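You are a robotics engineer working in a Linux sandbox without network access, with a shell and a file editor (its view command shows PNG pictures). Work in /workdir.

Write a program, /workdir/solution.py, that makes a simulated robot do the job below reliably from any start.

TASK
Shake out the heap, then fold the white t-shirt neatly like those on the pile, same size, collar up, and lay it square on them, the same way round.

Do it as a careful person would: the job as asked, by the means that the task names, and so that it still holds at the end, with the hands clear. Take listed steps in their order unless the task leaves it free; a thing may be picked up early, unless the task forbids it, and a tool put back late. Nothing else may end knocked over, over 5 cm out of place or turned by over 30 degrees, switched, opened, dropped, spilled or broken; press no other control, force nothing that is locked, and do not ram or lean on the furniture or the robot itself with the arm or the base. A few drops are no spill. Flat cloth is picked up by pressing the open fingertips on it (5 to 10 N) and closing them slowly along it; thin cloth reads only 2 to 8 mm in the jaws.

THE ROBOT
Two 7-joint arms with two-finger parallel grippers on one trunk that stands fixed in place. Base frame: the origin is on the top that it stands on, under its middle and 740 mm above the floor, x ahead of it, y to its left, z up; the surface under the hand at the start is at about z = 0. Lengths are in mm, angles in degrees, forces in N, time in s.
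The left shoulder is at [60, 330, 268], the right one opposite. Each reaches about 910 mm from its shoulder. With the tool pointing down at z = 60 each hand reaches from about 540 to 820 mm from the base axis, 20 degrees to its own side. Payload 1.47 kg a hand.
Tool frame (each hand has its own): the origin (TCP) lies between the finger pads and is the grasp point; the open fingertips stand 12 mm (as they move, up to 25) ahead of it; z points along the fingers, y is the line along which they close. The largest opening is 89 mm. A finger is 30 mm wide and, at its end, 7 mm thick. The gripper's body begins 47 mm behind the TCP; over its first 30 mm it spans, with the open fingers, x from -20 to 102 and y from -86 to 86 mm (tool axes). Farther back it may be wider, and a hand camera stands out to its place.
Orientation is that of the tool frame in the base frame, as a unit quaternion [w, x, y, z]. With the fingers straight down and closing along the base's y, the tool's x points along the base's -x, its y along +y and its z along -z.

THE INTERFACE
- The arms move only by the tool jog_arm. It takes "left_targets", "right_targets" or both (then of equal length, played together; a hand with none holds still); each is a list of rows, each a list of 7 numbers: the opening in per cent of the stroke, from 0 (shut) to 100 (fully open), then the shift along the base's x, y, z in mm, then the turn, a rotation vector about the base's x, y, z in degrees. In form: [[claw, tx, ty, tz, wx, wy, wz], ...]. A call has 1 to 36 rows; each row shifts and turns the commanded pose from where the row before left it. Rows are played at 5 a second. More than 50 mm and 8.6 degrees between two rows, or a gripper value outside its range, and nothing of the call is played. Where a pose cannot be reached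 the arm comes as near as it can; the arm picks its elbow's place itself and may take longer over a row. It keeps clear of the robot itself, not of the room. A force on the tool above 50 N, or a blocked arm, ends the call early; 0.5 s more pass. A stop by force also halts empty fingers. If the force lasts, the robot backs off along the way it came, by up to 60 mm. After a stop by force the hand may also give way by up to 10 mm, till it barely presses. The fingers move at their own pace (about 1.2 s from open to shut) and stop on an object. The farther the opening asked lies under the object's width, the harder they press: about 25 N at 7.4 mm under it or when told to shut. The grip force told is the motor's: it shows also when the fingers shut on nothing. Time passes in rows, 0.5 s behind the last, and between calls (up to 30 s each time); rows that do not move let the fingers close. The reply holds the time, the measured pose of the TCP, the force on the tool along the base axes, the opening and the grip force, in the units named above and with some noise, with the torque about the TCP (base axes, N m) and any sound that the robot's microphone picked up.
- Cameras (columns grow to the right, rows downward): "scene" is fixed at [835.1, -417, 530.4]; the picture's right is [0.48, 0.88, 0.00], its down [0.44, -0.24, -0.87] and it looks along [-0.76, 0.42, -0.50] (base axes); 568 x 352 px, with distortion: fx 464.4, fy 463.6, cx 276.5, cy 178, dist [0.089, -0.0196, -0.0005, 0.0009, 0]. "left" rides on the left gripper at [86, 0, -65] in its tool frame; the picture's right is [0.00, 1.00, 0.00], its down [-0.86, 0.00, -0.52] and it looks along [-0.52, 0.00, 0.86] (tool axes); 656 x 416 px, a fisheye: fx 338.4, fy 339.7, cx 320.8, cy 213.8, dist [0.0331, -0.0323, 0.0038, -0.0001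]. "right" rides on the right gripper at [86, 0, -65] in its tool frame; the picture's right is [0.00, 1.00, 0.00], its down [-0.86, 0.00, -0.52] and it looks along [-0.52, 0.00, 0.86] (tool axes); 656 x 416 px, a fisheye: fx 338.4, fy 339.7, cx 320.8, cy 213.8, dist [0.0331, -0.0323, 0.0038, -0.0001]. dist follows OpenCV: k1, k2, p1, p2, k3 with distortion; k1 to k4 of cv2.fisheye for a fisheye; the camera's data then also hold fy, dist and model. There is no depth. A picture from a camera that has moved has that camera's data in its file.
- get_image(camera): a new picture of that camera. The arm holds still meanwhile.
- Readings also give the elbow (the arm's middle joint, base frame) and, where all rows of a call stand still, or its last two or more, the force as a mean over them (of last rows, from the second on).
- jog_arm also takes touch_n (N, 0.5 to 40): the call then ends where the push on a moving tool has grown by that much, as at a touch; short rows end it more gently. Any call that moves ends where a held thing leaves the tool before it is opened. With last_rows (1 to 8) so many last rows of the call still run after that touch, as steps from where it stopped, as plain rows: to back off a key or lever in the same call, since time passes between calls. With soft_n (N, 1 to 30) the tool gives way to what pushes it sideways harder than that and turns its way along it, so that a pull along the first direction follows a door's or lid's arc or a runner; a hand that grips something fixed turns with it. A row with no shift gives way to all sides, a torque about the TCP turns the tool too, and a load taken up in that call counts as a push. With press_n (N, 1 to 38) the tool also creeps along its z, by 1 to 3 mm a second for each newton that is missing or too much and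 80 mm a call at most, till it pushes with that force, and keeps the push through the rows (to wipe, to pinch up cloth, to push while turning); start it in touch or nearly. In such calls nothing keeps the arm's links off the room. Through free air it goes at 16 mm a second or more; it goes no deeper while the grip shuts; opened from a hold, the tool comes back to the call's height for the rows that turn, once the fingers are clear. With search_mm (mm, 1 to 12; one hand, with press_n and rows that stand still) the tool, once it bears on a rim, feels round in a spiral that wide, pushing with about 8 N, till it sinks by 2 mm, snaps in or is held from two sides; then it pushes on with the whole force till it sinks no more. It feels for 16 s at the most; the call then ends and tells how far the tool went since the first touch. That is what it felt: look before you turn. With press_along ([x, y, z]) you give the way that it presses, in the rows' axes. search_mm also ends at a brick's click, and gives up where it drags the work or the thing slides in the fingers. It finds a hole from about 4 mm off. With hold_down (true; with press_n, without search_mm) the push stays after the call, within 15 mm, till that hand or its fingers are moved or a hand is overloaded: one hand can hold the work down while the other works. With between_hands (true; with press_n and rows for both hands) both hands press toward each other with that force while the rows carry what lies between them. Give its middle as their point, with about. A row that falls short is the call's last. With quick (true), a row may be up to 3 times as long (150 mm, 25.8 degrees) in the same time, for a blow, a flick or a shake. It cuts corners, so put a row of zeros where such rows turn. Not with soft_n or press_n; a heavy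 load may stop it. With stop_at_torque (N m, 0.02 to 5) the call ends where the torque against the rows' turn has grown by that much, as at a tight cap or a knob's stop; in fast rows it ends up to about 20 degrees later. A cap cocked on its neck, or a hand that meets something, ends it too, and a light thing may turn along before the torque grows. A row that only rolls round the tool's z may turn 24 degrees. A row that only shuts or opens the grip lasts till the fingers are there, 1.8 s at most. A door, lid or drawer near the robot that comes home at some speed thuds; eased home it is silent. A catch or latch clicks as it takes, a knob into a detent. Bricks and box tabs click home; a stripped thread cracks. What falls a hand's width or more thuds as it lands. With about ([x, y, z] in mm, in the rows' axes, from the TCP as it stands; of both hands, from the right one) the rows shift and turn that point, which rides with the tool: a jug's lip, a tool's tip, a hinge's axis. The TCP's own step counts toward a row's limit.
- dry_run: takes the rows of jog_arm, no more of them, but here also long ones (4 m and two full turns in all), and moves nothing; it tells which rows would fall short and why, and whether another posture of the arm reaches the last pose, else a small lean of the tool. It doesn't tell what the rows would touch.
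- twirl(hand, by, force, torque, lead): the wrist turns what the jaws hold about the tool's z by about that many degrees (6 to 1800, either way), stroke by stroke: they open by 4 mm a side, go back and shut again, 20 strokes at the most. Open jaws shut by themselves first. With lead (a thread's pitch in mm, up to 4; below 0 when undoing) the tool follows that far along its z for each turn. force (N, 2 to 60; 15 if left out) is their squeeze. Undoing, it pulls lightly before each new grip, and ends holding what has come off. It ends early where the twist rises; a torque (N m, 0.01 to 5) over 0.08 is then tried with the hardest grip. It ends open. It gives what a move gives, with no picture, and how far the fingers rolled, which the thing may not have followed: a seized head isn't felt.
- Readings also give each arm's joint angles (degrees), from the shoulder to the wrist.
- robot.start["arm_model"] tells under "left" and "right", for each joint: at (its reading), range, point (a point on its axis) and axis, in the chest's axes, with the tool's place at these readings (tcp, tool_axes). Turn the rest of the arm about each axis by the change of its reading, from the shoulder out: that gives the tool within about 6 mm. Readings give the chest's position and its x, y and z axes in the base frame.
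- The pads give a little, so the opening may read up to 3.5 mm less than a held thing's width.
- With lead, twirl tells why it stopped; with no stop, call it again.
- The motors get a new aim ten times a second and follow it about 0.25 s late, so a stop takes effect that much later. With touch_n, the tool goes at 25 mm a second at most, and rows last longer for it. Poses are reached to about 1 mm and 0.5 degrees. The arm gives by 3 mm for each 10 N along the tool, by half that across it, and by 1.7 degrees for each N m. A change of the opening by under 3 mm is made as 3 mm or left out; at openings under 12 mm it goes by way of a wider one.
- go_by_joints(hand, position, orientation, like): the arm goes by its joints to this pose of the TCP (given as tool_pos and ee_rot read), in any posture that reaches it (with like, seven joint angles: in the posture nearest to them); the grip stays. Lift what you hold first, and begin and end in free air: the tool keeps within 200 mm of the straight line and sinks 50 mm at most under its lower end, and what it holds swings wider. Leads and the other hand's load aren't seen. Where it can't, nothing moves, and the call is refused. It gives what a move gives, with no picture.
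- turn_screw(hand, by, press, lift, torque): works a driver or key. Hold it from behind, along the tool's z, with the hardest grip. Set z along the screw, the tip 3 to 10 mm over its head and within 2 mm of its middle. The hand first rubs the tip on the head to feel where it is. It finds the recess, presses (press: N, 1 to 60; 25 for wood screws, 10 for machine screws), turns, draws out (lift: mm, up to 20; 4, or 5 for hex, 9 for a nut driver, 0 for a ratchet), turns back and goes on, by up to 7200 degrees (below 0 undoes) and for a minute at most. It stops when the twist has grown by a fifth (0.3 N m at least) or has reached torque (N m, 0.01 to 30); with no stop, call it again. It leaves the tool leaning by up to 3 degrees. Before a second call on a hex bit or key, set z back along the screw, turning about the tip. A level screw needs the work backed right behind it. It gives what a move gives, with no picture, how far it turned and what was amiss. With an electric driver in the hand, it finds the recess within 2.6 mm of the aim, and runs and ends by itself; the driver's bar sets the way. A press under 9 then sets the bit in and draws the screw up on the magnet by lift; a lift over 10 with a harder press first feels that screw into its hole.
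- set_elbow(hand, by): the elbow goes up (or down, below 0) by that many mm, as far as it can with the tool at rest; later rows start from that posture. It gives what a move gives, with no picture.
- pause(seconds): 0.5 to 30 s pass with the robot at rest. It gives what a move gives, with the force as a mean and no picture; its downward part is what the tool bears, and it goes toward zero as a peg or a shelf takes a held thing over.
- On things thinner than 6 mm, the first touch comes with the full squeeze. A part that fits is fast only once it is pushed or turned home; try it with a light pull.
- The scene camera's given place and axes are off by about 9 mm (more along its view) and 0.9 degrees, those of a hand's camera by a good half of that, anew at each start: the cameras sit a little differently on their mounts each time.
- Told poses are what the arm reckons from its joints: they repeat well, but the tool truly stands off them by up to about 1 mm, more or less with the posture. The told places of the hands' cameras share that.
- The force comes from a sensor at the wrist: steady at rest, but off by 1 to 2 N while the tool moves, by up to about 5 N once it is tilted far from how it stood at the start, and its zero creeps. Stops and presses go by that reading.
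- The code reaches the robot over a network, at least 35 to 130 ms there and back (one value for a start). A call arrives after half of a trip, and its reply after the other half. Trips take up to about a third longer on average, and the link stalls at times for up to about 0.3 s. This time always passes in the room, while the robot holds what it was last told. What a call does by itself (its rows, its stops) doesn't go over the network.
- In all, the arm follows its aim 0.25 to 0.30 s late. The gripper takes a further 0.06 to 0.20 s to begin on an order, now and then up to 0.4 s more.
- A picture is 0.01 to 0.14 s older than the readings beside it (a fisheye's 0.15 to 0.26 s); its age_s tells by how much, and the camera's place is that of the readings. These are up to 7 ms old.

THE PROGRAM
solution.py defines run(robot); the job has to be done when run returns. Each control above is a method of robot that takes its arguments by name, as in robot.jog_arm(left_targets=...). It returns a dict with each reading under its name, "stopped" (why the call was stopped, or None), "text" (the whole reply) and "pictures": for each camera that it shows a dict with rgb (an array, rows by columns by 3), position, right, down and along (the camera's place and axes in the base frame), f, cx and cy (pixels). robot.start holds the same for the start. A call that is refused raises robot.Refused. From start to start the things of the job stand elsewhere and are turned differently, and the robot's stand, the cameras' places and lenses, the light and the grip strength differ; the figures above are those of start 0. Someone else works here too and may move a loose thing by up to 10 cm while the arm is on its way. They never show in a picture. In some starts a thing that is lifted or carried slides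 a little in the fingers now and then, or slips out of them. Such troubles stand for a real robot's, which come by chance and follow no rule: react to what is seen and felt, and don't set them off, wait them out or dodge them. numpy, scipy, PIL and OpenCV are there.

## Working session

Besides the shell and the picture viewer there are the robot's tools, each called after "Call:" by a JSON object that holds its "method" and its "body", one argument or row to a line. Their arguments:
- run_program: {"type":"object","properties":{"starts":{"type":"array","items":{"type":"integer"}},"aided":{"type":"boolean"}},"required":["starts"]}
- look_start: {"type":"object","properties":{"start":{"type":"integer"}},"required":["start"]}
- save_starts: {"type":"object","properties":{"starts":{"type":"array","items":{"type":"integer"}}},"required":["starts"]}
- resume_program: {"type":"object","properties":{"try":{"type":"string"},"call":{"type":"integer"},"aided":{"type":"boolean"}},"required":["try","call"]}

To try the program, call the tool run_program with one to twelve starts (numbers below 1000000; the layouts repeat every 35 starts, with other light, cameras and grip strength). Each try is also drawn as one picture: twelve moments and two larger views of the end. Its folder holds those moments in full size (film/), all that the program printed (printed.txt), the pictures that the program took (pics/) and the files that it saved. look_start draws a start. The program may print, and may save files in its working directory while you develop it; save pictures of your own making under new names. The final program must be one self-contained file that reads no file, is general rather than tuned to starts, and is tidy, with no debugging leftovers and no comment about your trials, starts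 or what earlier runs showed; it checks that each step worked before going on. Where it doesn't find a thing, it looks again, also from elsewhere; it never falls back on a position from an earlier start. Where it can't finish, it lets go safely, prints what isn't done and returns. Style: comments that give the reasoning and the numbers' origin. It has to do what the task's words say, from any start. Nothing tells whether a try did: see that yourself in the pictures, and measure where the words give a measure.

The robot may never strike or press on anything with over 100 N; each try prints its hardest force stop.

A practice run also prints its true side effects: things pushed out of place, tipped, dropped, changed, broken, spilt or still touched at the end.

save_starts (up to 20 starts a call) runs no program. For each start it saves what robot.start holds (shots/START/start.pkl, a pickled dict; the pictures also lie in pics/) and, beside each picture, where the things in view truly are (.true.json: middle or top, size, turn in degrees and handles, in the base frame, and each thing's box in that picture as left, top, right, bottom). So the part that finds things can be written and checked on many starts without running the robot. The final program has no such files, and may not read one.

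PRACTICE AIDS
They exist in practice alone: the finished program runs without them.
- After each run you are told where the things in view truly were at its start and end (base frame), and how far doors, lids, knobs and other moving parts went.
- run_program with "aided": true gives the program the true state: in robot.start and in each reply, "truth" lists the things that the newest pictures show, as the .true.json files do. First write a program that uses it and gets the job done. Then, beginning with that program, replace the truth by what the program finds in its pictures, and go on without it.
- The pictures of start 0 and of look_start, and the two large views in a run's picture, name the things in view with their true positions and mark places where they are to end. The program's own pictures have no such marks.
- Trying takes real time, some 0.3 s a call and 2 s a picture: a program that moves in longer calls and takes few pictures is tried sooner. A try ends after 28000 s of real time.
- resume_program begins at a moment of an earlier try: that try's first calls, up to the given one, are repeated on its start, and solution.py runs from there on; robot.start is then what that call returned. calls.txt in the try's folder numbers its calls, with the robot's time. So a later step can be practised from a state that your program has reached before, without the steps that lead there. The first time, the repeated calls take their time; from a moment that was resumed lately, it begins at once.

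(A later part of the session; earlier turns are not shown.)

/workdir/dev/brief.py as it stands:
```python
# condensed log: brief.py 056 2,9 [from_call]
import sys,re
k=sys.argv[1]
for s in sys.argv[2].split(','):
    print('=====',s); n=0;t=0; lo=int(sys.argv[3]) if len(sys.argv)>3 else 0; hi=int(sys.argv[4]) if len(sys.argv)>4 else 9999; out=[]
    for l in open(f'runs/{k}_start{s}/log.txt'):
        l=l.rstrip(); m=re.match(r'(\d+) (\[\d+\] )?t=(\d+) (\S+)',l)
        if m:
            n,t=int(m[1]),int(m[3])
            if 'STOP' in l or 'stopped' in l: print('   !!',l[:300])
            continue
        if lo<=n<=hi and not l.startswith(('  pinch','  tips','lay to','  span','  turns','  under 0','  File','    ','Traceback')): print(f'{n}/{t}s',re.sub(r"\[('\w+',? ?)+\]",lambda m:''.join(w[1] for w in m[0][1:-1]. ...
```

```bash
cd /workdir; cat src/35_cloth.py src/30_room.py
```

```text
# ---------------------------------------------------------------- the white shirt
# One half of the spread shirt, u across it and v from the hem toward the collar, as measured
# in pictures: hem corner, armpit, the two ends of the cuff, shoulder, neck.
HALF_SHIRT = np.array([[176, 0], [176, 280], [215, 295], [215, 385], [150, 437], [55, 478]], float)
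SHIRT = np.vstack([HALF_SHIRT, HALF_SHIRT[::-1] * [-1, 1]])
HALF_BODY, SHIRT_LENGTH = 176.0, 478.0


class Cloth:
    """The white shirt's outline, as it lies on the table."""

    def __init__(self, view, room, stacked=False):
        self.view, self.room = view, room
        # The pile's top is seen beyond its foot; there, only what is whiter than it counts.
        pile = room.pile.corners(8)
        on_pile = painted(hull([*pile, *self.projected(pile, PILE_TOP, view.height)]))
        on_pile |= stacked
        allowed = view.seen & (room.on_table > -30) & (room.off_tall > 0)
        lit = allowed & (view.light > 0.22) & (view.warmth < 0.25)
        white = opened(lit & ((view.light > room.pile.light + 0.14) | ~on_pile), 3)
        blue = view.blue & allowed & (stacked | ~on_pile)
        parts = patches(ndi.binary_closing(white | blue, iterations=3), 6000)
        if not parts:
            raise Trouble("the white shirt is not to be seen")
        if stacked:
            # Its shaded rim is as dark as the grey shirt, which shows as wider strips. That rim is
            # 4 mm wide at the fold, and wider toward the open end, where lower layers show.
            beyond = -depth_in(parts[0])
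            lit &= ~opened(lit & ~painted(hull(GRID[white & (beyond < 50)])), 6)
            lit &= (beyond < 4) | (room.pile.frame.of(GRID)[1] > -60)
            parts = patches(opened(lit | parts[0], 3))
        self.mask = ndi.binary_fill_holes(parts[0])
        self.points, self.edge = GRID[self.mask], outline(self.mask)
        self.middle, self.depth = self.points.mean(0), depth_in(self.mask)
        self.ink = GRID[blue & (self.depth > 2)]
        self.hidden = GRID[(self.depth < 0) & (self.depth > -6) & ~view.seen]      # where it may go on unseen

    def projected(self, points, height, onto):
        """Where the camera's rays through points at one height meet another height."""
        camera = self.view.shot.place
        return camera[:2] + (points - camera[:2]) * (camera[2] - onto) / (camera[2] - height)

    def outward(self, point):
        """The direction in which the outline points at one of its points."""
        return angle_of(point - self.points[norm(self.points - point) < 55].mean(0))

    def farthest(self, direction):
        """The outline's outermost point in a direction; of a blunt end, its middle."""
        reach = self.edge @ way(direction)
        close = self.edge[(reach > reach.max() - 4) & (norm(self.edge - self.edge[reach.argmax()]) < 50)]
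        return self.edge[norm(self.edge - close.mean(0)).argmin()]

    def tips(self):
        """The parts that stick out, the most pointed and farthest out first."""
        found = []
        for point in (self.farthest(direction) for direction in range(0, 360, 15)):
            filled = (norm(self.points - point) < 55).sum() * CELL ** 2 / (np.pi * 55 ** 2)
            # On the side turned from the camera, a heap's top is seen beyond its foot.
            averted = max(0, (point - self.view.shot.place[:2]) @ way(self.outward(point)))
            found.append((norm(point - self.middle) - 200 * filled - 0.1 * averted, point))
        tips = []
        for _, point in sorted(found, key=lambda item: -item[0]):
            if all(norm(point - other) > 45 for other in tips):
                tips.append(point)
        return tips

    def sleeve(self, laid):
        """The tip most likely to be a sleeve, of those that trail behind a laying's line: it is
        narrow, and the outline has a bay (the armpit) within 90 to 160 mm of it."""
        bay = sample(depth_in(painted(hull(self.edge))), self.edge)
        nearness = np.interp(norm(self.edge[:, None] - self.edge), [90, 160], [1, 0])
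        filled = sample(ndi.gaussian_filter(self.mask * 1.0, 26 / CELL), self.edge)
        behind = laid.of(self.edge)[1].max() - laid.of(self.edge)[1]
        likeness = (np.minimum(bay, 40) * nearness).max(1) - bay - 60 * filled + 0.03 * behind
        return self.edge[np.argmax(likeness - 1000 * (behind < 110))]

    def spot(self, tip, inset=14.0):
        """Where and along which direction to pinch a tip."""
        direction = self.outward(tip)
        point, ground = tip - inset * way(direction), 0.0
        raised_point = self.projected(point, self.view.height, PILE_TOP + 10)
        if sample(self.room.off_pile, raised_point) < 0:
            point, ground = raised_point, PILE_TOP + 10
        return Spot(point, direction, ground, (0, -30, 30, 90))

    def spots_on_pile(self):
        """Lying on the pile, the shirt is taken from above; fingers at its edge would push the pile."""
        pile = self.room.pile.frame
        return [Spot(point, pile.angle + 90, PILE_TOP + 20, (0, -30, 30, 90)) for point in pile.at([0, 0], [60, 0])
                if sample(self.depth, self.projected(point, PILE_TOP + 20, self.view.height)) > 35]

    def side(self, frame, side, stations):
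        """How far the outline lies to one side (1 or -1) of a frame's v axis, at these v."""
        return side * extent(self.mask, frame, stations)[(side + 1) // 2]

    def ends(self, frame, stations):
        """The v at which the outline begins and ends, at these u."""
        return extent(self.mask, frame, stations, across=False)

    def along_sides(self, shirt, sides, last):
        """The frame, turned and shifted to the mean line of these sides from the hem up to
        v = `last`; and how far they stray from that line, as rows of u."""
        stations = np.arange(25, last, 15.0)
        for _ in range(3):
            edges = np.array([side * self.side(shirt, side, stations) for side in sides])
            met = np.isfinite(edges).all(0)
            if met.sum() < 8:
                raise Trouble("the shirt is not where it was left")
            slope, shift = np.polyfit(stations[met], edges.mean(0)[met], 1)
            start = np.nanmedian(self.ends(shirt, shift - 100 * np.mean(sides) + np.arange(-60, 61, 10))[0])
            shirt = Frame(shirt.at(shift + slope * start, start), shirt.angle + np.degrees(np.arctan(slope)))
        return shirt, edges

    def neck(self, shirt):
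        """The point midway between the collar's tips, which stand out from the shoulders."""
        u, v = shirt.of(self.edge)
        tips = [np.argmax(np.where(np.abs(side * u - 55) < 42, v + 0.2 * side * u, -np.inf)) for side in (1, -1)]
        return self.edge[tips].mean(0)

    def longer(self, shirt):
        """By how much the neck lies farther from the hem than a spread shirt has it."""
        return shirt.of(self.neck(shirt))[1] - SHIRT_LENGTH

    def lies_flat(self, shirt):
        """Whether hem, sides, shoulders and neck lie where a spread shirt has them; sleeves may
        lie as they like, since they are folded in."""
        longer = self.longer(shirt)
        half = np.vstack([np.linspace(*pair, 8) for pair in (
            ([10, 0], [160, 0]), ([HALF_BODY, 15], [HALF_BODY, 255]), ([110, 454 + longer], [55, 478 + longer]))])
        off = np.abs(sample(self.depth, shirt.at(half[:, 0] * [[1], [-1]], half[:, 1])))
        # A shoulder that is tucked under would make the folded shirt thick and wide there.
        shoulders = sample(self.depth, shirt.at([140, -140], 441 + longer))
        say('   flat?', float(np.percentile(off, 90)), float(off.max()), float(longer), shoulders)
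        return np.percentile(off, 90) < 13 and off.max() < 20 and shoulders.min() > -19 and -10 < longer < 22

    def hem_spots(self, shirt):
        """The hem's corners, to be pinched across the hem, just inside both edges."""
        spots = []
        for side in (1, -1):
            near = self.edge[norm(self.edge - shirt.at(side * HALF_BODY, 0)) < 90]
            u, v = shirt.of(near[np.argmax(near @ (side * shirt.side - shirt.along))])
            u = side * (np.fmin(self.side(shirt, side, [v + 25])[0], abs(u) + 10) - 17)
            spots.append(Spot(shirt.at(u, np.fmax(self.ends(shirt, [u - 8 * side])[0][0], v - 10) + 1), shirt.angle))
        return spots


def find_hem(cloth, laid):
    """The end of the cloth that looks most like the hem: a straight edge and two square sides.

    Gives its frame (origin at the hem's middle, v into the shirt) and the share of those
    three edges that the outline follows. After a laying, it lies across that laying's frame."""
    across, up = np.linspace(-0.9, 0.9, 21), np.arange(15, 211, 15.0)

    def edges(half):
        return np.concatenate([across * half, 0 * up + half, 0 * up - half]), np.concatenate([0 * across, up, up])

    def misfit(values):
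        return sample(cloth.depth, Frame(values[:2], values[2]).at(*edges(values[3])))

    guesses = []
    shifts = np.stack(np.meshgrid(np.arange(-96, 97, 12.0), np.arange(-6, 80, 12.0)), -1).reshape(-1, 2)
    for angle in (a for a in range(0, 360, 5) if not laid or abs(wrap(a - laid.angle, 180)) < 36):
        frame = Frame(cloth.middle, angle)
        origins = frame.at(shifts[:, 0], frame.of(cloth.edge)[1].min() + shifts[:, 1])
        off = sample(cloth.depth, origins[:, None] + Frame([0, 0], angle).at(*edges(HALF_BODY - 5)))
        cost = np.minimum(np.abs(off), 30).mean(1)
        guesses.append((cost.min(), angle, origins[cost.argmin()]))
    found = []
    for _, angle, origin in sorted(guesses, key=lambda guess: guess[0]):
        if len(found) < 4 and all(abs(wrap(angle - other.angle)) > 40 for other, _ in found):
            # Soft pleats make the body narrower, by up to 30 mm; it is never much wider.
            fit = least_squares(misfit, [*origin, angle, HALF_BODY - 5], loss="cauchy", f_scale=6,
                                bounds=([-np.inf] * 3 + [HALF_BODY - 15], [np.inf] * 3 + [HALF_BODY + 4])).x
            found.append((Frame(fit[:2], fit[2]), np.mean(np.exp(-(misfit(fit) / 14) ** 2))))
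    return max(found, key=lambda hem: hem[1])


class Folded:
    """The measures of the folded shirt, whose collar is expected to point about along `angle`.

    Its frame lies at its middle, with v toward the collar."""

    def __init__(self, cloth, angle):
        angle += wrap(cv2.minAreaRect(cloth.edge.astype(np.float32))[2] - angle, 90)
        self.cloth = cloth
        self.frame, self.width, self.length = squared(cloth.mask, Frame(cloth.middle, angle))
        self.ends = cloth.ends(self.frame, np.array([1, -1]) * (self.width / 2 - 30))[1]
        if np.isnan(self.ends).any():
            raise Trouble("the shirt has lost its shape")
        u, v = self.frame.of(cloth.edge)
        self.reach = self.length / 2 + v.max()
        say('  folded', self.frame.origin, self.frame.angle, self.width, self.length, 'ends', self.ends, 'ink', len(cloth.ink), np.array(self.frame.of(cloth.ink.mean(0))) if len(cloth.ink) else '', 'widths', np.diff(extent(cloth.mask, self.frame, np.arange(-100, 101, 25)), axis=0))

    def find_holds(self, deeper):
        """Where the fingers go at the open end's corners: from beyond the outline to well within
        both shoulders and hem. The shoulders end 128 mm from the print's middle. The hem may lie
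        hidden; by way of the fold, it ends 312 mm from there."""
        ink, outer = self.frame.of(self.cloth.ink.mean(0))[1], self.ends + 9
        middle = np.minimum(np.minimum(outer - 29, (outer + ink + 128 - 30) / 2), 312 - ink - self.length - 14) - deeper
        self.gape = np.clip(2 * (outer - middle).max(), 58, 82)
        self.holds = middle - self.gape / 2

    def roughness(self):
        """How much the shading varies over 2 cm, away from edges, collar and print. It is under
        0.03 where the cloth is smooth and over 0.05 where it has folds."""
        view = self.cloth.view
        plain = (self.cloth.depth > 14) & (self.frame.of(GRID)[1] < self.length / 2 - 80) & (depth_in(view.blue) < -10)
        fine, coarse = (ndi.gaussian_filter(view.light * plain, blur / CELL)[plain]
                        / ndi.gaussian_filter(plain * 1.0, blur / CELL)[plain] for blur in (4, 20))
        return np.std(fine - coarse)

    def edges(self, frame):
        """How far it reaches in a frame, to the left, the right, the collar and the fold: with a third
        of each edge, so that the neck's dip does not count, and with its outermost points."""
        stations = np.linspace(-1, 1, 41)
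        right, left = extent(self.cloth.mask, frame, stations * (self.length / 2 - 12))
        fold, collar = self.cloth.ends(frame, stations * (self.width / 2 - 12))
        u, v = frame.of(self.cloth.edge)
        return (np.nanpercentile([left, -right, collar, -fold], 67, axis=1),
                np.array([u.max(), -u.min(), v.max(), -v.min()]))

    def faults(self, pile, slack=0):
        """What keeps it from being folded neatly, like the pile's shirts.

        Sizes may differ by 25 mm, of which 5 are kept for errors; they count from the middle
        between the pile's median edges and its bulges. Parts may stick out by 15 mm."""
        cloth = self.cloth
        if len(cloth.ink) * CELL ** 2 < 800:        # the whole print shows as 1200 to 2000 mm²
            raise Trouble("the front of the shirt is not on top")
        edges, outermost = self.edges(self.frame)
        (width, length), box = edges.reshape(2, 2).sum(1), outermost.reshape(2, 2).sum(1)
        say('  p67', float(width), float(length), 'box', box, 'out', outermost - edges, 'fill', len(cloth.points) * CELL ** 2 / box.prod(), 'rough', 1000 * self.roughness())
        checks = {"its width is off": abs(width - pile.width - 6) < 20 + slack and box[0] < pile.width + 32 + slack,
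                  "its length is off": abs(length - pile.length - 9) < 20 + slack,
                  "something sticks out": (outermost - edges).max() < 15 + slack,
                  "it is not square": len(cloth.points) * CELL ** 2 > 0.82 * box.prod(),
                  "it is not smooth": self.roughness() < 0.042,
                  "its front is not in the middle": abs(self.frame.of(cloth.ink.mean(0))[0]) < 25}
        return [fault for fault, fine in checks.items() if not fine]

    def lies_square(self, pile):
        """Whether its edges lie at the pile's: within 25 mm, of which 4 are kept for errors and 1.2
        for each degree that it is turned. The pile's shirts bulge beyond their median edges,
        by some 5 mm at the sides, 8 at the fold and 13 at the collar's tips."""
        off = self.edges(pile.frame) - np.repeat([pile.width, pile.length], 2) / 2 - [[4, 4, 6, 7], [7, 7, 13, 9]]
        left, right = self.cloth.ends(pile.frame, [70, -70])[0]
        turns = [wrap(self.frame.angle - pile.frame.angle), angle_of([140, right - left])]      # of sides and fold
        say('  off', off, 'turn', turns[0], np.array(pile.frame.of(self.frame.origin)), float(turns[1]))
        return np.abs(off).max() + 1.2 * np.abs(turns).max() < 21


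# ---------------------------------------------------------------- the table and what stands on it
PILE_TOP = 40.0     # two folded shirts; the cameras' fit and a touch before laying refine it


def table_outline(shots):
    """The table is the even, colourless ground; wall and floor are both warmer in tint."""
    found = np.zeros_like(MIDDLE)
    for shot in shots:
        table = MIDDLE
        for _ in range(2):      # the second pass takes the table's colour from all of it
            view = Map(shot, 0, table)
            even = np.abs(cv2.GaussianBlur(view.warmth, (0, 0), 2)) < 0.085
            parts = patches(opened(view.seen & even & (np.abs(view.light) < 0.3), 14))
            if not parts:
                raise Trouble("the table is not to be seen")
            table = max(parts, key=lambda part: (part & MIDDLE).sum())
        found |= table
    return cv2.approxPolyDP(hull(GRID[found]).astype(np.float32), 8, True)[:, 0].astype(float)


class Pile:
    """The top shirt of the pile: its frame lies at its middle, with v toward the collar."""

    def __init__(self, frame, width, length, ink, light):
        self.frame, self.width, self.length, self.ink, self.light = frame, width, length, ink, light
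        self.hand = min(HANDS, key=lambda hand: norm(frame.origin - SHOULDER[hand][:2]))

    def corners(self, margin=0.0):
        return self.frame.at(np.array([-1, 1, 1, -1]) * (self.width / 2 + margin),
                             np.array([-1, -1, 1, 1]) * (self.length / 2 + margin))


def print_dots(shot, near):
    """Middles of the dots of the pile's print, which is expected about `near`."""
    colour, seen = shot.from_above(PILE_TOP)
    area = norm(GRID - near) < 85
    if seen[area].mean() < 0.6:
        return np.zeros((0, 2))
    blueness = colour[..., 2] - colour[..., 0]
    blueness -= np.median(blueness[area & seen])
    dots = []
    for dot in patches((blueness > 0.22) & area & seen, 30):
        wider = ndi.binary_dilation(dot, iterations=2)
        if (area & seen)[wider].all():          # a dot that is cut off has no true middle
            weight = np.maximum(blueness - 0.1, 0) * wider
            dots.append(np.tensordot(weight, GRID, 2) / weight.sum())
    return np.reshape(dots, (-1, 2))


def find_pile(view, table):
    """An evenly grey rectangle with a blue print; the print lies toward the folded end."""
    inked = ndi.binary_dilation(view.blue, iterations=3)
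    for dot in patches(view.blue & table, 200):
        if dot.sum() * CELL ** 2 > 2500:        # that is the basket
            continue
        around = (norm(GRID - GRID[dot].mean(0)) < 60) & view.seen & ~inked
        if around.sum() < 1000:
            continue
        low, level, high = np.percentile(view.light[around], [20, 50, 80])
        if level < 0.12 or high - low > 0.15:   # bare table, or the folds of the heap
            continue
        cloth = view.seen & (view.light > level / 2) & (view.light < level + 0.2)
        cloth = ndi.binary_closing(cloth | (inked & (norm(GRID - GRID[dot].mean(0)) < 70)), iterations=3)
        for top in patches(opened(ndi.binary_fill_holes(cloth), 14), 30000):
            _, sides, turn = cv2.minAreaRect(outline(top).astype(np.float32))
            if not (top & dot).any() or top.sum() * CELL ** 2 < 0.85 * sides[0] * sides[1]:
                continue
            middle, ink = GRID[top].mean(0), GRID[top & view.blue].mean(0)
            to_collar = angle_of(middle - ink)
            frame, width, length = squared(top, Frame(middle, to_collar + wrap(turn - to_collar, 90)))
            if max(width, length) < 330:
                return Pile(frame, width, length, ink, level)
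    return None


def pile_under(view, white, pile):
    """The pile's frame where the white shirt covers most of it: the nearest to the known one
    that takes in all the grey that shows, and nothing of the table."""
    near = view.seen & (depth_in(white) < -6) & (norm(GRID - pile.frame.origin) < 300)
    grey = GRID[opened(near & (np.abs(view.light - pile.light) < 0.09) & (view.warmth < 0.12), 6)]
    bare = GRID[opened(near & (np.abs(view.light) < pile.light / 3), 6)]

    def moved(values):
        return Frame(pile.frame.origin + values[:2], pile.frame.angle + values[2])

    def misfit(values):
        out = [np.maximum(np.abs(u) - pile.width / 2, np.abs(v) - pile.length / 2)
               for u, v in map(moved(values).of, (grey, bare))]
        return np.concatenate([np.maximum(out[0] - 3, 0), np.maximum(-out[1] - 3, 0), values * [1, 1, 3]])

    # Shadows and the pile's sides blur its edge by up to 12 mm; only a wide strip beyond that counts.
    say('  under', int((misfit(np.zeros(3)) > 9).sum() * CELL ** 2))
    if (misfit(np.zeros(3)) > 9).sum() * CELL ** 2 < 1200:
        return pile.frame
    return moved(least_squares(misfit, np.zeros(3), loss="soft_l1", f_scale=5).x)


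def extent(mask, frame, stations, across=True):
    """Where the mask begins and ends, along u at these v (or along v at these u)."""
    run = np.arange(-600, 600.0)
    grid = (run[None], np.asarray(stations, float)[:, None])
    inside = sample(mask, frame.at(*(grid if across else grid[::-1]))) > 0.5
    met = np.where(inside.any(1), 0, np.nan)
    return met + run[inside.argmax(1)], met + run[::-1][inside[:, ::-1].argmax(1)]


def squared(mask, frame, reach=70):
    """Centres a frame on a roughly rectangular mask and turns it to its long sides."""
    stations = np.arange(-reach, reach + 1, 5.0)
    for _ in range(2):
        middle = np.mean(extent(mask, frame, stations), 0)
        met = np.isfinite(middle)
        slope, shift = np.polyfit(stations[met], middle[met], 1)
        start, end = (np.nanmedian(k) for k in extent(mask, frame, stations, across=False))
        frame = Frame(frame.at(shift, (start + end) / 2), frame.angle + np.degrees(np.arctan(slope)))
    left, right = extent(mask, frame, stations)
    return frame, np.nanmedian(right - left), end - start


def camera_mount(sightings):
    """Fits a hand camera's true place to its sightings of the print's dots, [(shot, dots)].

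    The told place is off by some 5 mm and 0.5 degrees, which makes 12 mm on the table. With
    the true one, the dots come out at the same points from wherever they are seen. Gives None
    if they don't, as when the pile was moved meanwhile."""
    first = sightings[0][1]
    start = np.column_stack([first, np.full(len(first), PILE_TOP)])
    rays = []
    for shot, dots in sightings:
        shifted = dots - dots.mean(0) + first.mean(0)
        matched = dots[norm(first[:, None] - shifted).argmin(1)]
        rays.append(unit((np.column_stack([matched, start[:, 2]]) - shot.place) @ shot.axes.T))

    def misfit(values):
        mount, rise, shifts = values[:6], values[6], values[7:].reshape(-1, 2)
        points = start + np.column_stack([shifts, np.full(len(start), rise)])
        errors = [mount / [4, 4, 9, 0.5, 0.5, 0.5], [rise / 10]]
        for (shot, _), ray in zip(sightings, rays):
            place, axes = shot.camera(mount)
            errors.append((unit((points - place) @ axes.T) - ray).ravel() / 0.002)  # 0.7 pixels
        return np.concatenate(errors)

    fit = least_squares(misfit, np.zeros(7 + first.size))
    FITS.append(fit)
    return fit.x[:6] if np.abs(fit.fun[7:]).max() < 4 else None


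FITS = []


class Room:
    """The table, the walls at its edges, the basket and the pile."""

    def __init__(self, shots):
        corners = table_outline(shots)
        self.table = painted(corners)
        self.on_table = depth_in(self.table)
        views = [Map(shot, 0, self.table) for shot in shots]
        self.walls = [wall for a, b in zip(corners, np.roll(corners, -1, 0))
                      for wall in self.wall_at(a, b, corners.mean(0), views)]
        # Nothing is known of the room behind the table, so that is shunned like a wall.
        self.walls.append((way(180), max(-corners[:, 0].min(), 115)))       # 115: the robot's own feet
        # The basket's rim is displaced outward in these maps, so its patch covers all of it.
        basket = np.zeros_like(self.table)
        for view in views:
            for patch in patches(opened(view.blue & (self.on_table > -40), 10), 5000):
                basket |= painted(hull(GRID[patch]))
        self.off_basket = -depth_in(basket) if basket.any() else np.full(basket.shape, 999.0)
        self.off_pile = np.full(basket.shape, 999.0)
        self.pile = self.off_tall = self.free = self.airy = self.workable = None
        self.places = self.stations = self.landings = None      # see Job.plan_ahead
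        self.shunned = []       # poses at which a move or a pinch has failed

    @staticmethod
    def wall_at(a, b, middle, views):
        """A wall at a long edge of the table shows as a light, slightly warm strip beyond it.

        The floor is much warmer (0.38 and up), and what lies below the table is darker."""
        outward = way(angle_of(b - a) + 90)
        outward *= np.sign((a - middle) @ outward)
        if norm(b - a) < 250 or max(SHOULDER[hand][:2] @ outward for hand in HANDS) > a @ outward - 160:
            return []           # the arms could not work with a wall that near
        beyond = np.linspace(a, b, 40)[:, None] + np.arange(20, 90, 10)[:, None] * outward
        seen, warmth, light = np.array([[sample(layer, beyond) for layer in (view.seen, view.warmth, view.light)]
                                        for view in views]).swapaxes(0, 1)
        shown = (seen > 0.5) & (warmth > 0.1)       # not so where the arms or the basket hide the edge
        if shown.any(0).mean() < 0.35 or np.median(warmth[shown]) > 0.34 or np.median(light[shown]) < -0.08:
            return []
        return [(outward, a @ outward - 10)]        # switches stand out from it

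    def set_pile(self, pile):
        """Notes the pile, and with it how much room there is (mm) at each point of the table."""
        self.pile = pile
        self.off_pile = -depth_in(painted(pile.corners(8)))
        reach = [norm(GRID - SHOULDER[hand][:2]) for hand in HANDS]
        self.off_tall = np.minimum.reduce([reach[0] - 65, reach[1] - 65, norm(GRID) - MAST_RADIUS,
                                           self.gap(GRID, 0 * reach[0])])
        # Where cloth may lie: a little of it may reach past an open edge.
        self.free = np.minimum.reduce([self.on_table + 45, self.off_pile, self.off_tall])
        # Where it may hang: over the table, in case it slips out.
        self.airy = np.minimum(self.on_table + 30, self.off_tall)
        # Where it can be pinched: an upright hand needs 70 mm round it, 100 mm next to a
        # shoulder, and reaches 715 mm.
        nearer = np.minimum(*reach)
        self.workable = np.minimum.reduce([self.on_table - 5, self.off_pile - 15, self.off_tall - 70,
                                           nearer - 165, 715 - nearer, GRID[..., 0] - 60])

    def gap(self, flat, height):
        """Distance of points from the walls and the basket (100 mm high)."""
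        basket = np.hypot(np.maximum(sample(self.off_basket, flat), 0), np.maximum(height - 100, 0))
        return np.minimum.reduce([basket] + [offset - flat @ outward for outward, offset in self.walls])

    def over_pile(self, flat, height):
        return np.hypot(np.maximum(sample(self.off_pile, flat), 0), np.maximum(height - PILE_TOP, 0))
```

```bash
cd /workdir; export OMP_NUM_THREADS=1 OPENBLAS_NUM_THREADS=1; cat src/20_vision.py; python3 dev/brief.py 067 168 | head -70
```

```text
# ---------------------------------------------------------------- pictures, as maps of the table
CELL = 2.0          # mm; about one pixel of a hand camera from the viewing height
GRID = np.stack(np.meshgrid(np.arange(-320, 1000, CELL), np.arange(-900, 900, CELL), indexing="ij"), -1)
# The table right in front of the robot, where its colour is sampled.
MIDDLE = (np.abs(GRID[..., 0] - 330) < 220) & (np.abs(GRID[..., 1]) < 380)


def sample(layer, points):
    """A map's values at points on the table."""
    at = (np.asarray(points, float) - GRID[0, 0]) / CELL
    values = ndi.map_coordinates(layer, at.reshape(-1, 2).T, output=float, order=1, mode="nearest")
    return values.reshape(at.shape[:-1])


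def painted(polygon):
    """The map that is true inside a polygon."""
    layer = np.zeros(GRID.shape[:2], np.uint8)
    corners = (np.asarray(polygon) - GRID[0, 0])[:, ::-1] / CELL
    return cv2.fillPoly(layer, [np.round(16 * corners).astype(np.int32)], 1, shift=4) > 0


def depth_in(mask):
    """Signed distance (mm) from a mask's edge, positive inside."""
    inside, outside = (cv2.distanceTransform(m.astype(np.uint8), cv2.DIST_L2, 5) for m in (mask, ~mask))
    return CELL * (inside - outside - 0.5 * np.sign(inside - outside))


def opened(mask, radius):
    """The mask without what is narrower than a disc of this radius (mm)."""
    size = 2 * int(radius / CELL) + 1
    disc = cv2.getStructuringElement(cv2.MORPH_ELLIPSE, (size, size))
    return cv2.morphologyEx(mask.astype(np.uint8), cv2.MORPH_OPEN, disc) > 0


def patches(mask, least=0.0):
    """The connected parts of at least this area (mm²), the largest first."""
    count, labels, stats, _ = cv2.connectedComponentsWithStats(mask.astype(np.uint8))
    areas = stats[1:, cv2.CC_STAT_AREA] * CELL ** 2
    return [labels == k + 1 for k in np.argsort(-areas) if areas[k] >= least]


def outline(mask):
    """Points along the outer edge of a mask."""
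    edges = cv2.findContours(mask.astype(np.uint8), cv2.RETR_EXTERNAL, cv2.CHAIN_APPROX_NONE)[0]
    return max(edges, key=len)[:, 0, ::-1] * CELL + GRID[0, 0]


def hull(points):
    return cv2.convexHull(np.asarray(points, np.float32))[:, 0].astype(float)


class Frame:
    """Axes on the table: v runs along `angle`, u to the left of it."""

    def __init__(self, origin, angle):
        self.origin, self.angle = np.asarray(origin, float), float(angle)
        self.along, self.side = way(angle), way(angle + 90)

    def at(self, u, v):
        u, v = np.broadcast_arrays(u, v)
        return self.origin + u[..., None] * self.side + v[..., None] * self.along

    def of(self, points):
        offset = np.asarray(points) - self.origin
        return offset @ self.side, offset @ self.along


class Shot:
    """A hand camera's picture. `mount` corrects the camera's told place (mm) and axes (degrees)."""

    def __init__(self, picture, poses, hand, mount):
        self.picture, self.poses, self.hand = picture, poses, hand
        self.told_axes = np.array([picture["right"], picture["down"], picture["along"]], float)
        self.place, self.axes = self.camera(mount)
        self.clear = self.unhidden(poses)

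    def camera(self, mount):
        turn = Rotation.from_rotvec(mount[3:], degrees=True).as_matrix()
        return self.picture["position"] + mount[:3] @ self.told_axes, turn @ self.told_axes

    def remounted(self, mount):
        return Shot(self.picture, self.poses, self.hand, mount)

    def pixels(self, points):
        """OpenCV's fisheye model."""
        p, k = self.picture, self.picture["dist"]
        local = (points - self.place) @ self.axes.T
        off_axis = norm(local[..., :2]) + 1e-9
        t = np.minimum(np.arctan2(off_axis, local[..., 2]), 1.3)
        bent = t * np.polyval([k[3], k[2], k[1], k[0], 1], t * t)
        return local[..., :2] * (bent / off_axis)[..., None] * [p["f"], p["fy"]] + [p["cx"], p["cy"]]

    def unhidden(self, poses):
        """The pixels that show neither the lens's rim nor the robot, which is as white as the shirt."""
        p = self.picture
        rows, columns = np.indices(p["rgb"].shape[:2])
        clear = (np.hypot(columns - p["cx"], rows - p["cy"]) < p["f"]).astype(np.uint8)
        balls = [([0, 0, z], MAST_RADIUS) for z in range(0, 400, 30)]
        for hand in HANDS:
            balls += [([*SHOULDER[hand][:2], z], 64 + z / 10) for z in range(0, 300, 30)]
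            pose = poses[hand][None]
            arm = list(zip(arm_balls(hand, pose, *elbow_up(hand, pose)[:2])[0], BALL_RADII + 6))
            balls += arm[:5] if hand == self.hand else arm
        tool = rotation(poses[self.hand])
        balls += [(tcp_at(poses[self.hand]) + tool.apply([x, side * (51 + 0.18 * back), 7 - back]), 7.5 + 0.2 * back)
                  for side in (-1, 1) for back in range(0, 50, 6) for x in (-9, 0, 9)]      # the open fingers
        for centre, radius in balls:
            centre = np.asarray(centre, float)
            if unit(centre - self.place) @ self.axes[2] > 0.3:
                size = p["f"] * np.arcsin(min(1, radius / norm(centre - self.place)))
                cv2.circle(clear, self.pixels(centre).astype(int).tolist(), int(1.1 * size), 0, -1)
        return clear

    def from_above(self, height):
        """Log colour of the plane at this height, and where that plane is in view."""
        points = np.concatenate([GRID, np.full(GRID.shape[:2] + (1,), height)], -1)
        at = self.pixels(points).astype(np.float32)
        colour = cv2.remap(self.picture["rgb"], at, None, cv2.INTER_CUBIC).astype(np.float32)
        seen = cv2.remap(self.clear, at, None, cv2.INTER_NEAREST) > 0
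        return np.log(cv2.GaussianBlur(colour, (0, 0), 0.7) + 4), seen


class Map:
    """A shot seen from above, its colours taken relative to the bare table's.

    That cancels exposure, colour cast and the fall of the light, which differ between cameras."""

    def __init__(self, shot, height, table=MIDDLE):
        self.shot, self.height = shot, height
        colour, self.seen = shot.from_above(height)
        x, y = (GRID[..., 0] - 350) / 400, GRID[..., 1] / 500
        terms = np.stack([np.ones_like(x), x, y, x * x, x * y, y * y], -1)
        used = (table & self.seen)[::4, ::4]
        known, values = terms[::4, ::4][used], colour[::4, ::4][used]
        # The table is darker than the shirts, so the fit starts from the darker samples.
        level, tint = values.mean(1), values[:, 0] - values[:, 2]
        low, high = np.percentile(level, [8, 45])
        bare = (level > low) & (level < high) & (np.abs(tint - np.median(tint)) < 0.1)
        for tolerance, order in ((0.2, 1), (0.15, 3), (0.12, 3), (0.1, 6), (0.09, 6), (0.08, 6)):
            fit = np.linalg.lstsq(known[bare, :order], values[bare], rcond=None)[0]
            bare = (np.abs(values - known[:, :order] @ fit) < tolerance).all(1)
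        relative = colour - terms @ fit
        self.light = relative.min(-1)                       # table 0, grey shirt 0.3, white shirt 0.6
        self.warmth = relative[..., 0] - relative[..., 2]   # print -0.6, basket -0.45, wall 0.2, floor 0.43
        self.blue = self.seen & (self.warmth < -0.3)
===== 168
13/20s calib 5 4 [1.3, -3.0, 7.3, 0.6, 0.1, -0.1, -4.1] 1.23
17/25s surveyed [345,421] -51.82 200.0 224.0 walls [(-45, 525), (180, 320)]
19/28s state 0.39 []
35/63s state 0.48 d
49/95s state 0.64 dd
67/152s state 0.62 dds
88/222s state 0.67 ddss
106/277s state 0.97 ddsss
106/277s hem [137,101] 336.72 face_up None ink 0 3 9
106/277s   by hem_laying True turns True
111/316s TROUBLE != turns
111/316s <run_path>.Trouble: a move ended early (out of reach)
111/316s 
118/325s state 0.98 []
118/325s hem [136,101] 336.76 face_up None ink 0 3 9
118/325s   by hem_laying True turns True
123/335s TROUBLE != turns
123/335s <run_path>.Trouble: a move ended early (out of reach)
123/335s 
130/344s state 0.98 []
130/344s hem [136,101] 336.75 face_up None ink 0 3 9
130/344s   by hem_laying True turns True
135/353s TROUBLE != turns
135/353s <run_path>.Trouble: a move ended early (out of reach)
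135/353s 
142/362s state 0.98 []
142/362s hem [136,101] 336.66 face_up None ink 0 3 9
142/362s   by hem_laying True turns False
146/372s TROUBLE != turns
146/372s <run_path>.Trouble: a move ended early (out of reach)
146/372s 
152/382s state 0.98 []
152/382s hem [136,101] 336.69 face_up None ink 0 3 9
152/382s   by hem_laying True turns True
157/392s TROUBLE != turns
157/392s <run_path>.Trouble: a move ended early (out of reach)
157/392s 
164/401s state 0.98 []
164/401s hem [136,101] 336.74 face_up None ink 0 3 9
164/401s   by hem_laying True turns True
169/410s TROUBLE != turns
169/410s <run_path>.Trouble: a move ended early (out of reach)
169/410s 
176/420s state 0.98 []
176/420s hem [137,101] 336.7 face_up None ink 0 3 9
176/420s   by hem_laying True turns False
180/430s TROUBLE != turns
180/430s <run_path>.Trouble: a move ended early (out of reach)
180/430s 
186/440s state 0.98 []
186/440s hem [137,101] 336.65 face_up None ink 0 3 9
186/440s   by hem_laying True turns True
191/449s TROUBLE != turns
191/449s <run_path>.Trouble: a move ended early (out of reach)
191/449s 
198/458s state 0.98 []
198/458s hem [136,101] 336.78 face_up None ink 0 3 9
198/458s   by hem_laying True turns False
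202/468s TROUBLE != turns
202/468s <run_path>.Trouble: a move ended early (out of reach)
202/468s 
208/479s state 0.98 []
208/479s hem [136,101] 336.71 face_up None ink 0 3 9
208/479s   by hem_laying True turns False
212/490s TROUBLE != turns
212/490s <run_path>.Trouble: a move ended early (out of reach)
212/490s 
218/500s state 0.98 []
218/500s hem [136,101] 336.77 face_up None ink 0 3 9
```

```bash
cd /workdir; export OMP_NUM_THREADS=1 OPENBLAS_NUM_THREADS=1; cat dev/t36.py; timeout 200 python3 dev/t36.py | tail -90
```

```text
import sys,re,glob,numpy as np,pickle
sys.path.insert(0,'/workdir/dev'); from off import S
num=lambda s:np.array([float(x) for x in re.findall(r'-?\d+\.?\d*',s)])
rows=[]
for run in sorted(glob.glob('/workdir/runs/06[4567]_*')):
    L=open(run+'/log.txt').read().split('\n'); pre=None; cur=None
    for i,l in enumerate(L):
        if l.startswith('  folded'):
            m=re.match(r'  folded (\S+) (\S+) (\S+) (\S+) ends (\S+).* ink (\d+) (\S*)',l)
            f=dict(F=S.Frame(num(m[1]),float(m[2])),w=float(m[3]),L=float(m[4]),ends=num(m[5]),ink=num(m[7]) if m[7].startswith('[') else None)
            if cur and cur.get('end') is not None and pre and pre['ink'] is not None and f['ink'] is not None:
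                onpile=any(x.startswith('  off') for x in L[i:i+3])
                rows.append((run[-12:].replace('_start',':').lstrip('s/'),pre,cur,f,onpile,[x for x in L[i:i+3] if x.startswith('  off')]))
            pre=f; cur={}
        elif cur is not None and 'L[' in l:
            m=re.search(r'L(\[\S+\]) w(\S+) F(\S+) e\d+ R(\[\S+\]) w(\S+) F(\S+)',l); P=np.array([num(m[1]),num(m[4])]); W=np.array([float(m[2]),float(m[5])])
            if ('pinch<handle' in l or 'pinch<carry_folded' in l):
                if W.min()>40: cur['gape']=W.mean(); cur['pin']=P
                elif W.max()<20: cur['w0']=W; cur['pin2']=P
            if ('carry<handle' in l or 'carry<carry_folded' in l): cur['end']=P; cur['w1']=W; cur['nc']=cur.get('nc',0)+1; cur['f']=np.array([num(m[3]),num(m[6])])
            if 'lay' in l or 'set_down' in l: cur=None; pre=None
X=[]
for key,pre,c,post,onp,off in rows:
    u,v=pre['F'].of(c['pin'][:,:2]); U,V=post['F'].of(c['end'][:,:2]); o=np.argsort(-u); O=np.argsort(-U)
    Dpre=v.mean()+pre['L']/2-c['gape']/2; Dpost=V.mean()+post['L']/2
    print(f"{key:9s} {'P' if onp else 't'} z{c['pin'][:,2].mean():.0f} L{pre['L']:.0f}>{post['L']:.0f} w{pre['w']:.0f}>{post['w']:.0f} ends{pre['ends'].mean():.0f}>{post['ends'].mean():.0f} ink{pre['ink'][1]:.0f}>{post['ink'][1]:.0f} gape{c['gape']:.0f} w0{c['w0'][o].round(1)} w1{c['w1'][o].round(1)} D{Dpre:.0f}>{Dpost:.0f} ({Dpost-Dpre:+.0f}) ctr{(V.mean()-(v.mean()-c['gape']/2)):+.0f} dv{v[o][0]-v[o][1]:+.0f}>{V[O][0]-V[O][1]:+.0f} du{u.mean():+.0f}>{U.mean():+.0f} lean{np.hypot(*c['end'][:,4:].T).round()}")
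    X.append([onp,c['pin'][:,2].mean()>55,pre['L'],pre['ends'].mean(),pre['ink'][1],c['gape'],c['w0'].mean(),c['w1'].mean(),Dpre,Dpost-Dpre,V.mean()-(v.mean()-c['gape']/2),v[o][0]-v[o][1],V[O][0]-V[O][1],post['L'],pre['w'],post['w'],u.mean(),U.mean(),c['w0'][o][0]-c['w0'][o][1],post['ends'].mean()])
np.save('/workdir/dev/carries.npy',np.array(X,float))
import itertools
Y=[];Z=[];G=[]
for g,(key,pre,c,post,onp,off) in enumerate(rows):
    if not onp: continue
    u,v=pre['F'].of(c['pin'][:,:2]); U,V=post['F'].of(c['end'][:,:2]); lean=np.hypot(*c['end'][:,4:].T)
    for h in (0,1):
        Y.append(V[h]-(v[h]-c['gape']/2)); G.append(g)
        Z.append(dict(ink=pre['ink'][1]+30,w=c['w0'][h]-8,wo=c['w0'][1-h]-8,wl=c['w1'][h]-7,wlo=c['w1'][1-h]-7,fp=float(c['pin'][:,2].mean()>55),dv=v[h]-v.mean(),gape=c['gape']-68,L=pre['L']-230,inku=pre['ink'][0]*np.sign(u[h]),side=np.sign(u[h]),lean=lean[h]-20,ends=pre['ends'].mean()-pre['L']/2))
Y=np.array(Y);G=np.array(G);R=[]
for n in range(0,5):
    for c in itertools.combinations(Z[0],n):
        A=np.array([[1]+[z[f] for f in c] for z in Z]); e=np.concatenate([Y[G==g]-A[G==g]@np.linalg.lstsq(A[G!=g],Y[G!=g],rcond=None)[0] for g in set(G)]).reshape(-1,2)
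        R.append((round(float(np.sqrt(np.mean(e**2))),1),round(float(np.sqrt(np.mean(e.mean(1)**2))),1),round(float(np.sqrt(np.mean(np.diff(e)**2))),1),c,np.linalg.lstsq(A,Y,rcond=None)[0].round(2).tolist()))
print('FIT',len(Y),R[0])
for n in (1,2,3,4):
    for r in sorted(r for r in R if len(r[3])==n)[:4]: print('FIT',r)
064:41    P z28 L214>201 w204>192 ends107>96 ink-24>-27 gape74 w0[9.9 9.9] w1[8.2 8.9] D154>124 (-30) ctr-24 dv-3>-19 du+0>+8 lean[26.  8.]
064:41    P z72 L201>200 w192>199 ends96>101 ink-27>-27 gape58 w0[9.6 8.9] w1[8.9 7.6] D147>136 (-10) ctr-10 dv-12>-17 du+1>-3 lean[31. 16.]
064:41    P z69 L200>196 w199>203 ends101>93 ink-27>-28 gape58 w0[8.2 7.9] w1[7.9 6.3] D151>131 (-20) ctr-18 dv-17>-40 du+1>-5 lean[28. 16.]
064:42    P z29 L240>213 w219>226 ends109>120 ink-27>-5 gape58 w0[7.2 6.9] w1[4.5 4.8] D181>176 (-5) ctr+9 dv-6>-17 du+0>-3 lean[22. 14.]
064:49    P z29 L219>210 w209>206 ends108>117 ink-26>-19 gape59 w0[10.4  7.2] w1[9.7 4.7] D171>167 (-4) ctr+1 dv-12>-15 du-0>-4 lean[25. 14.]
064:51    P z30 L231>225 w194>196 ends116>112 ink-33>-29 gape64 w0[8.2 8.6] w1[6.6 6.2] D181>176 (-5) ctr-2 dv-2>-4 du-0>+1 lean[23. 18.]
064:54    P z30 L229>225 w214>212 ends112>118 ink-23>-19 gape58 w0[8.  7.2] w1[6.4 5.6] D179>179 (-0) ctr+2 dv+9>+9 du+0>-9 lean[38. 13.]
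064:58    P z28 L237>223 w210>223 ends114>115 ink-27>-21 gape59 w0[8.  7.6] w1[6.8 6.4] D183>164 (-18) ctr-11 dv-3>+7 du+0>-5 lean[47. 13.]
064:63    t z24 L235>194 w197>230 ends112>100 ink-15>0 gape85 w0[6.8 6.8] w1[5.7 6.5] D159>136 (-23) ctr-2 dv-8>+10 du-1>-13 lean[ 9. 25.]
064:63    P z26 L234>220 w215>219 ends114>116 ink-34>-25 gape75 w0[8.3 9.1] w1[7.3 8.3] D176>175 (-1) ctr+6 dv+11>+7 du-0>+3 lean[19.  6.]
064:66    P z27 L223>197 w181>192 ends112>104 ink-17>-11 gape75 w0[8.8 7.1] w1[7.1 6.5] D163>143 (-20) ctr-7 dv-0>-3 du+0>-0 lean[32. 15.]
064:66    P z30 L211>203 w186>181 ends108>106 ink-29>-28 gape58 w0[10.9 10.9] w1[8.2 9.5] D165>140 (-25) ctr-21 dv+4>+12 du+0>+3 lean[33. 15.]
064:66    P z69 L203>203 w181>180 ends106>104 ink-28>-28 gape59 w0[8.5 9.5] w1[7.1 8.2] D156>129 (-27) ctr-27 dv+7>+10 du+0>-0 lean[47. 18.]
064:66    P z70 L203>200 w180>181 ends104>108 ink-28>-23 gape58 w0[7.5 9.5] w1[6.5 8.5] D156>142 (-14) ctr-13 dv+1>+12 du+0>-2 lean[41. 15.]
064:71    P z30 L218>200 w210>211 ends107>108 ink-27>-20 gape58 w0[10.4 11.6] w1[ 8.4 10. ] D167>140 (-27) ctr-18 dv-8>-20 du-1>-1 lean[24. 13.]
064:71    P z67 L200>208 w211>212 ends108>106 ink-20>-24 gape59 w0[ 9.6 10.4] w1[9.2 9.2] D158>135 (-23) ctr-27 dv-12>-17 du+1>+0 lean[25. 17.]
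064:71    P z66 L208>206 w212>217 ends106>102 ink-24>-23 gape59 w0[10.4 10. ] w1[9.2 8.4] D158>141 (-18) ctr-17 dv-9>-19 du+1>+0 lean[26. 13.]
065:37    P z26 L239>220 w215>217 ends124>117 ink-41>-32 gape80 w0[8.3 8. ] w1[7.2 6.1] D176>166 (-11) ctr-1 dv+1>-1 du+0>-2 lean[29. 19.]
065:38    P z23 L238>202 w221>227 ends114>114 ink-25>-16 gape83 w0[9.9 9.9] w1[8. 9.] D163>148 (-15) ctr+3 dv-1>-6 du+0>-3 lean[23. 13.]
065:44    P z22 L230>203 w235>233 ends118>116 ink-32>-34 gape85 w0[6.4 6.8] w1[4.8 6.4] D165>156 (-9) ctr+4 dv-6>+9 du-0>-4 lean[27. 13.]
065:45    t z26 L230>224 w202>203 ends117>112 ink-24>-22 gape77 w0[8.  6.4] w1[6.4 4.5] D171>151 (-20) ctr-17 dv+2>-17 du+0>-10 lean[27. 17.]
065:45    P z29 L224>216 w203>201 ends112>106 ink-22>-20 gape59 w0[6.7 8. ] w1[6.4 7. ] D176>166 (-10) ctr-6 dv-2>+6 du-0>-4 lean[20. 26.]
065:68    P z24 L236>223 w215>199 ends126>114 ink-38>-36 gape77 w0[8.1 9.3] w1[6.3 8.1] D177>170 (-8) ctr-1 dv-1>+16 du-1>-11 lean[53. 17.]
065:92    P z27 L231>219 w204>203 ends121>114 ink-29>-26 gape71 w0[7.6 9.4] w1[6.8 7.9] D178>157 (-21) ctr-15 dv-2>-4 du+0>-5 lean[23. 13.]
065:98    t z26 L239>230 w195>207 ends126>126 ink-39>-37 gape83 w0[6.8 8.1] w1[5.7 6.5] D174>172 (-3) ctr+2 dv+7>+16 du+1>+1 lean[21. 23.]
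065:98    P z24 L230>223 w207>204 ends126>120 ink-37>-49 gape83 w0[6.5 7.6] w1[5.9 7.3] D173>189 (+16) ctr+19 dv+10>+16 du+1>+1 lean[23. 15.]
066:117   P z25 L243>231 w208>217 ends126>124 ink-51>-52 gape83 w0[8.1 8.1] w1[7.3 6.7] D173>182 (+10) ctr+16 dv+3>+26 du-0>-2 lean[16. 18.]
066:117   P z29 L237>224 w183>193 ends124>118 ink-41>-26 gape76 w0[8.1 8.7] w1[6.4 7.6] D175>174 (-1) ctr+6 dv-1>+1 du-0>-2 lean[23. 18.]
066:123   P z29 L234>232 w207>216 ends110>113 ink-31>-28 gape59 w0[ 7.9 10.3] w1[6.8 8.4] D179>171 (-7) ctr-6 dv-9>-7 du+0>-7 lean[30. 13.]
066:125   P z24 L238>230 w217>229 ends124>122 ink-42>-43 gape80 w0[8.7 7.6] w1[8.1 6.9] D175>178 (+3) ctr+7 dv-4>-1 du+0>-3 lean[25. 14.]
066:125   P z30 L228>222 w202>209 ends114>110 ink-29>-25 gape59 w0[ 9.9 10.3] w1[8.1 8.7] D177>154 (-23) ctr-20 dv-7>-8 du+0>-3 lean[29. 14.]
066:125   P z67 L222>220 w209>212 ends110>116 ink-25>-19 gape59 w0[8.1 7.6] w1[7.1 6.9] D170>157 (-13) ctr-12 dv-6>-7 du+2>-0 lean[36. 16.]
066:129   P z30 L232>234 w214>224 ends108>108 ink-31>-28 gape58 w0[8.1 9.2] w1[5.9 8.1] D176>165 (-11) ctr-12 dv+5>+14 du+1>+1 lean[31. 13.]
066:131   P z25 L225>223 w203>212 ends116>118 ink-24>-27 gape79 w0[6.4 9.9] w1[5.2 9.2] D166>163 (-3) ctr-2 dv+4>+17 du-0>+6 lean[18. 18.]
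066:131   P z67 L223>227 w212>217 ends118>114 ink-27>-25 gape59 w0[6.9 9.7] w1[6.  7.6] D178>171 (-8) ctr-10 dv-2>+10 du+2>-1 lean[24. 17.]
066:132   t z26 L233>239 w205>215 ends121>117 ink-42>-56 gape85 w0[6.1 6.8] w1[5.1 6.1] D164>165 (+2) ctr-1 dv-7>+8 du+0>-3 lean[19. 23.]
066:132   P z24 L227>219 w215>220 ends120>120 ink-33>-26 gape86 w0[7.5 7.1] w1[6.1 6.1] D164>178 (+14) ctr+18 dv-18>-28 du-0>+1 lean[20. 12.]
066:134   P z26 L234>225 w199>205 ends118>120 ink-27>-14 gape74 w0[9.7 8.9] w1[7.3 6.8] D173>165 (-8) ctr-3 dv-3>-4 du+1>-7 lean[25. 14.]
066:135   t z28 L235>231 w194>211 ends117>108 ink-29>-23 gape71 w0[8.  8.8] w1[5.2 8.4] D175>156 (-18) ctr-16 dv-1>+1 du+0>-1 lean[ 7. 26.]
066:135   P z28 L231>230 w211>217 ends108>114 ink-23>-26 gape58 w0[8. 8.] w1[7.2 7.6] D176>164 (-13) ctr-12 dv-2>-8 du+1>-1 lean[18. 17.]
066:137   P z30 L234>230 w193>203 ends115>111 ink-35>-37 gape64 w0[6.4 7.9] w1[4.4 6.4] D180>185 (+5) ctr+7 dv+3>+9 du-0>-1 lean[25. 18.]
067:148   P z28 L226>224 w211>215 ends113>114 ink-29>-21 gape59 w0[8.4 8. ] w1[6.9 6.4] D178>174 (-4) ctr-3 dv+1>+9 du+0>-2 lean[26. 15.]
067:149   P z24 L240>228 w205>205 ends126>124 ink-42>-31 gape83 w0[8.9 8.1] w1[7.3 7.3] D176>189 (+13) ctr+19 dv-5>-15 du+0>-3 lean[39. 13.]
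067:149   P z64 L228>221 w205>211 ends124>118 ink-31>-34 gape72 w0[8.1 8.9] w1[7.3 8.1] D176>155 (-21) ctr-18 dv-3>-7 du+1>-8 lean[43. 17.]
067:149   P z24 L228>223 w202>211 ends122>120 ink-35>-40 gape85 w0[6.8 9.7] w1[5.7 8.4] D165>175 (+10) ctr+12 dv-4>+24 du+1>-3 lean[38. 13.]
067:151   P z28 L231>226 w203>214 ends120>116 ink-27>-28 gape70 w0[8.4 8.7] w1[6.9 7.5] D177>159 (-18) ctr-16 dv+2>+8 du-0>+4 lean[29. 14.]
067:159   P z27 L232>232 w193>201 ends127>118 ink-33>-26 gape78 w0[7.2 6.8] w1[6.4 6. ] D176>187 (+10) ctr+10 dv-1>-10 du+1>-1 lean[39. 13.]
067:161   P z24 L230>230 w207>210 ends125>119 ink-26>-29 gape83 w0[ 7.2 10. ] w1[4.8 8.4] D170>181 (+11) ctr+11 dv-3>+24 du-0>-3 lean[17. 18.]
067:162   P z26 L230>223 w204>214 ends102>112 ink-27>-21 gape77 w0[8. 8.] w1[7.2 7.2] D156>157 (+2) ctr+5 dv+2>+7 du+2>+8 lean[18. 18.]
067:165   P z27 L231>221 w195>207 ends119>114 ink-30>-29 gape76 w0[10.8  7.2] w1[8.8 6. ] D173>154 (-19) ctr-14 dv+1>-9 du+1>-6 lean[35. 14.]
067:170   t z24 L238>235 w200>204 ends119>120 ink-43>-40 gape80 w0[8.9 7.3] w1[7.6 5. ] D173>161 (-12) ctr-10 dv+8>+8 du+0>-11 lean[ 9. 22.]
067:170   P z25 L224>225 w205>210 ends111>114 ink-32>-29 gape86 w0[5.9 9.2] w1[4.3 8.2] D153>179 (+26) ctr+26 dv+12>+48 du-1>+7 lean[23. 14.]
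067:170   P z28 L227>228 w190>202 ends116>111 ink-36>-38 gape66 w0[ 7.3 11.2] w1[6.3 9.2] D175>159 (-16) ctr-16 dv+5>+19 du+0>+1 lean[26. 19.]
067:173   P z24 L232>228 w207>207 ends126>124 ink-38>-30 gape79 w0[7.6 8.4] w1[6.  7.1] D176>190 (+15) ctr+17 dv-5>+8 du+1>+2 lean[51. 18.]
FIT 96 (14.8, 13.6, 12.0, (), [-3.46])
FIT (11.8, 10.2, 12.0, ('gape',), [-4.75, 0.87])
FIT (12.2, 11.0, 10.2, ('w',), [-0.17, -6.78])
FIT (12.2, 11.0, 10.6, ('wl',), [-2.28, -6.66])
FIT (12.7, 11.2, 12.0, ('L',), [-0.94, 0.69])
FIT (9.5, 8.1, 10.0, ('wl', 'gape'), [-3.59, -5.62, 0.75])
FIT (9.8, 8.6, 9.7, ('w', 'gape'), [-1.91, -5.38, 0.71])
FIT (10.7, 9.5, 9.9, ('ink', 'w'), [-0.72, -0.9, -6.02])
FIT (10.8, 9.5, 10.2, ('ink', 'wl'), [-2.6, -0.92, -5.94])
FIT (9.2, 7.8, 9.9, ('ink', 'wl', 'gape'), [-3.51, -0.43, -5.46, 0.62])
FIT (9.4, 8.0, 9.9, ('wl', 'gape', 'ends'), [-3.24, -5.48, 0.83, -0.32])
FIT (9.4, 8.0, 9.9, ('wl', 'wlo', 'gape'), [-3.33, -5.56, -1.29, 0.73])
FIT (9.5, 8.0, 10.0, ('wl', 'gape', 'lean'), [-3.34, -5.57, 0.74, -0.12])
FIT (9.1, 7.6, 9.8, ('ink', 'wl', 'gape', 'ends'), [-3.06, -0.49, -5.26, 0.7, -0.41])
FIT (9.2, 7.7, 10.0, ('ink', 'wl', 'gape', 'lean'), [-3.2, -0.46, -5.39, 0.6, -0.15])
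FIT (9.2, 7.8, 9.9, ('ink', 'wl', 'gape', 'inku'), [-3.51, -0.43, -5.48, 0.62, 0.14])
FIT (9.2, 7.8, 9.9, ('ink', 'wl', 'wlo', 'gape'), [-3.29, -0.41, -5.42, -1.14, 0.6])
```

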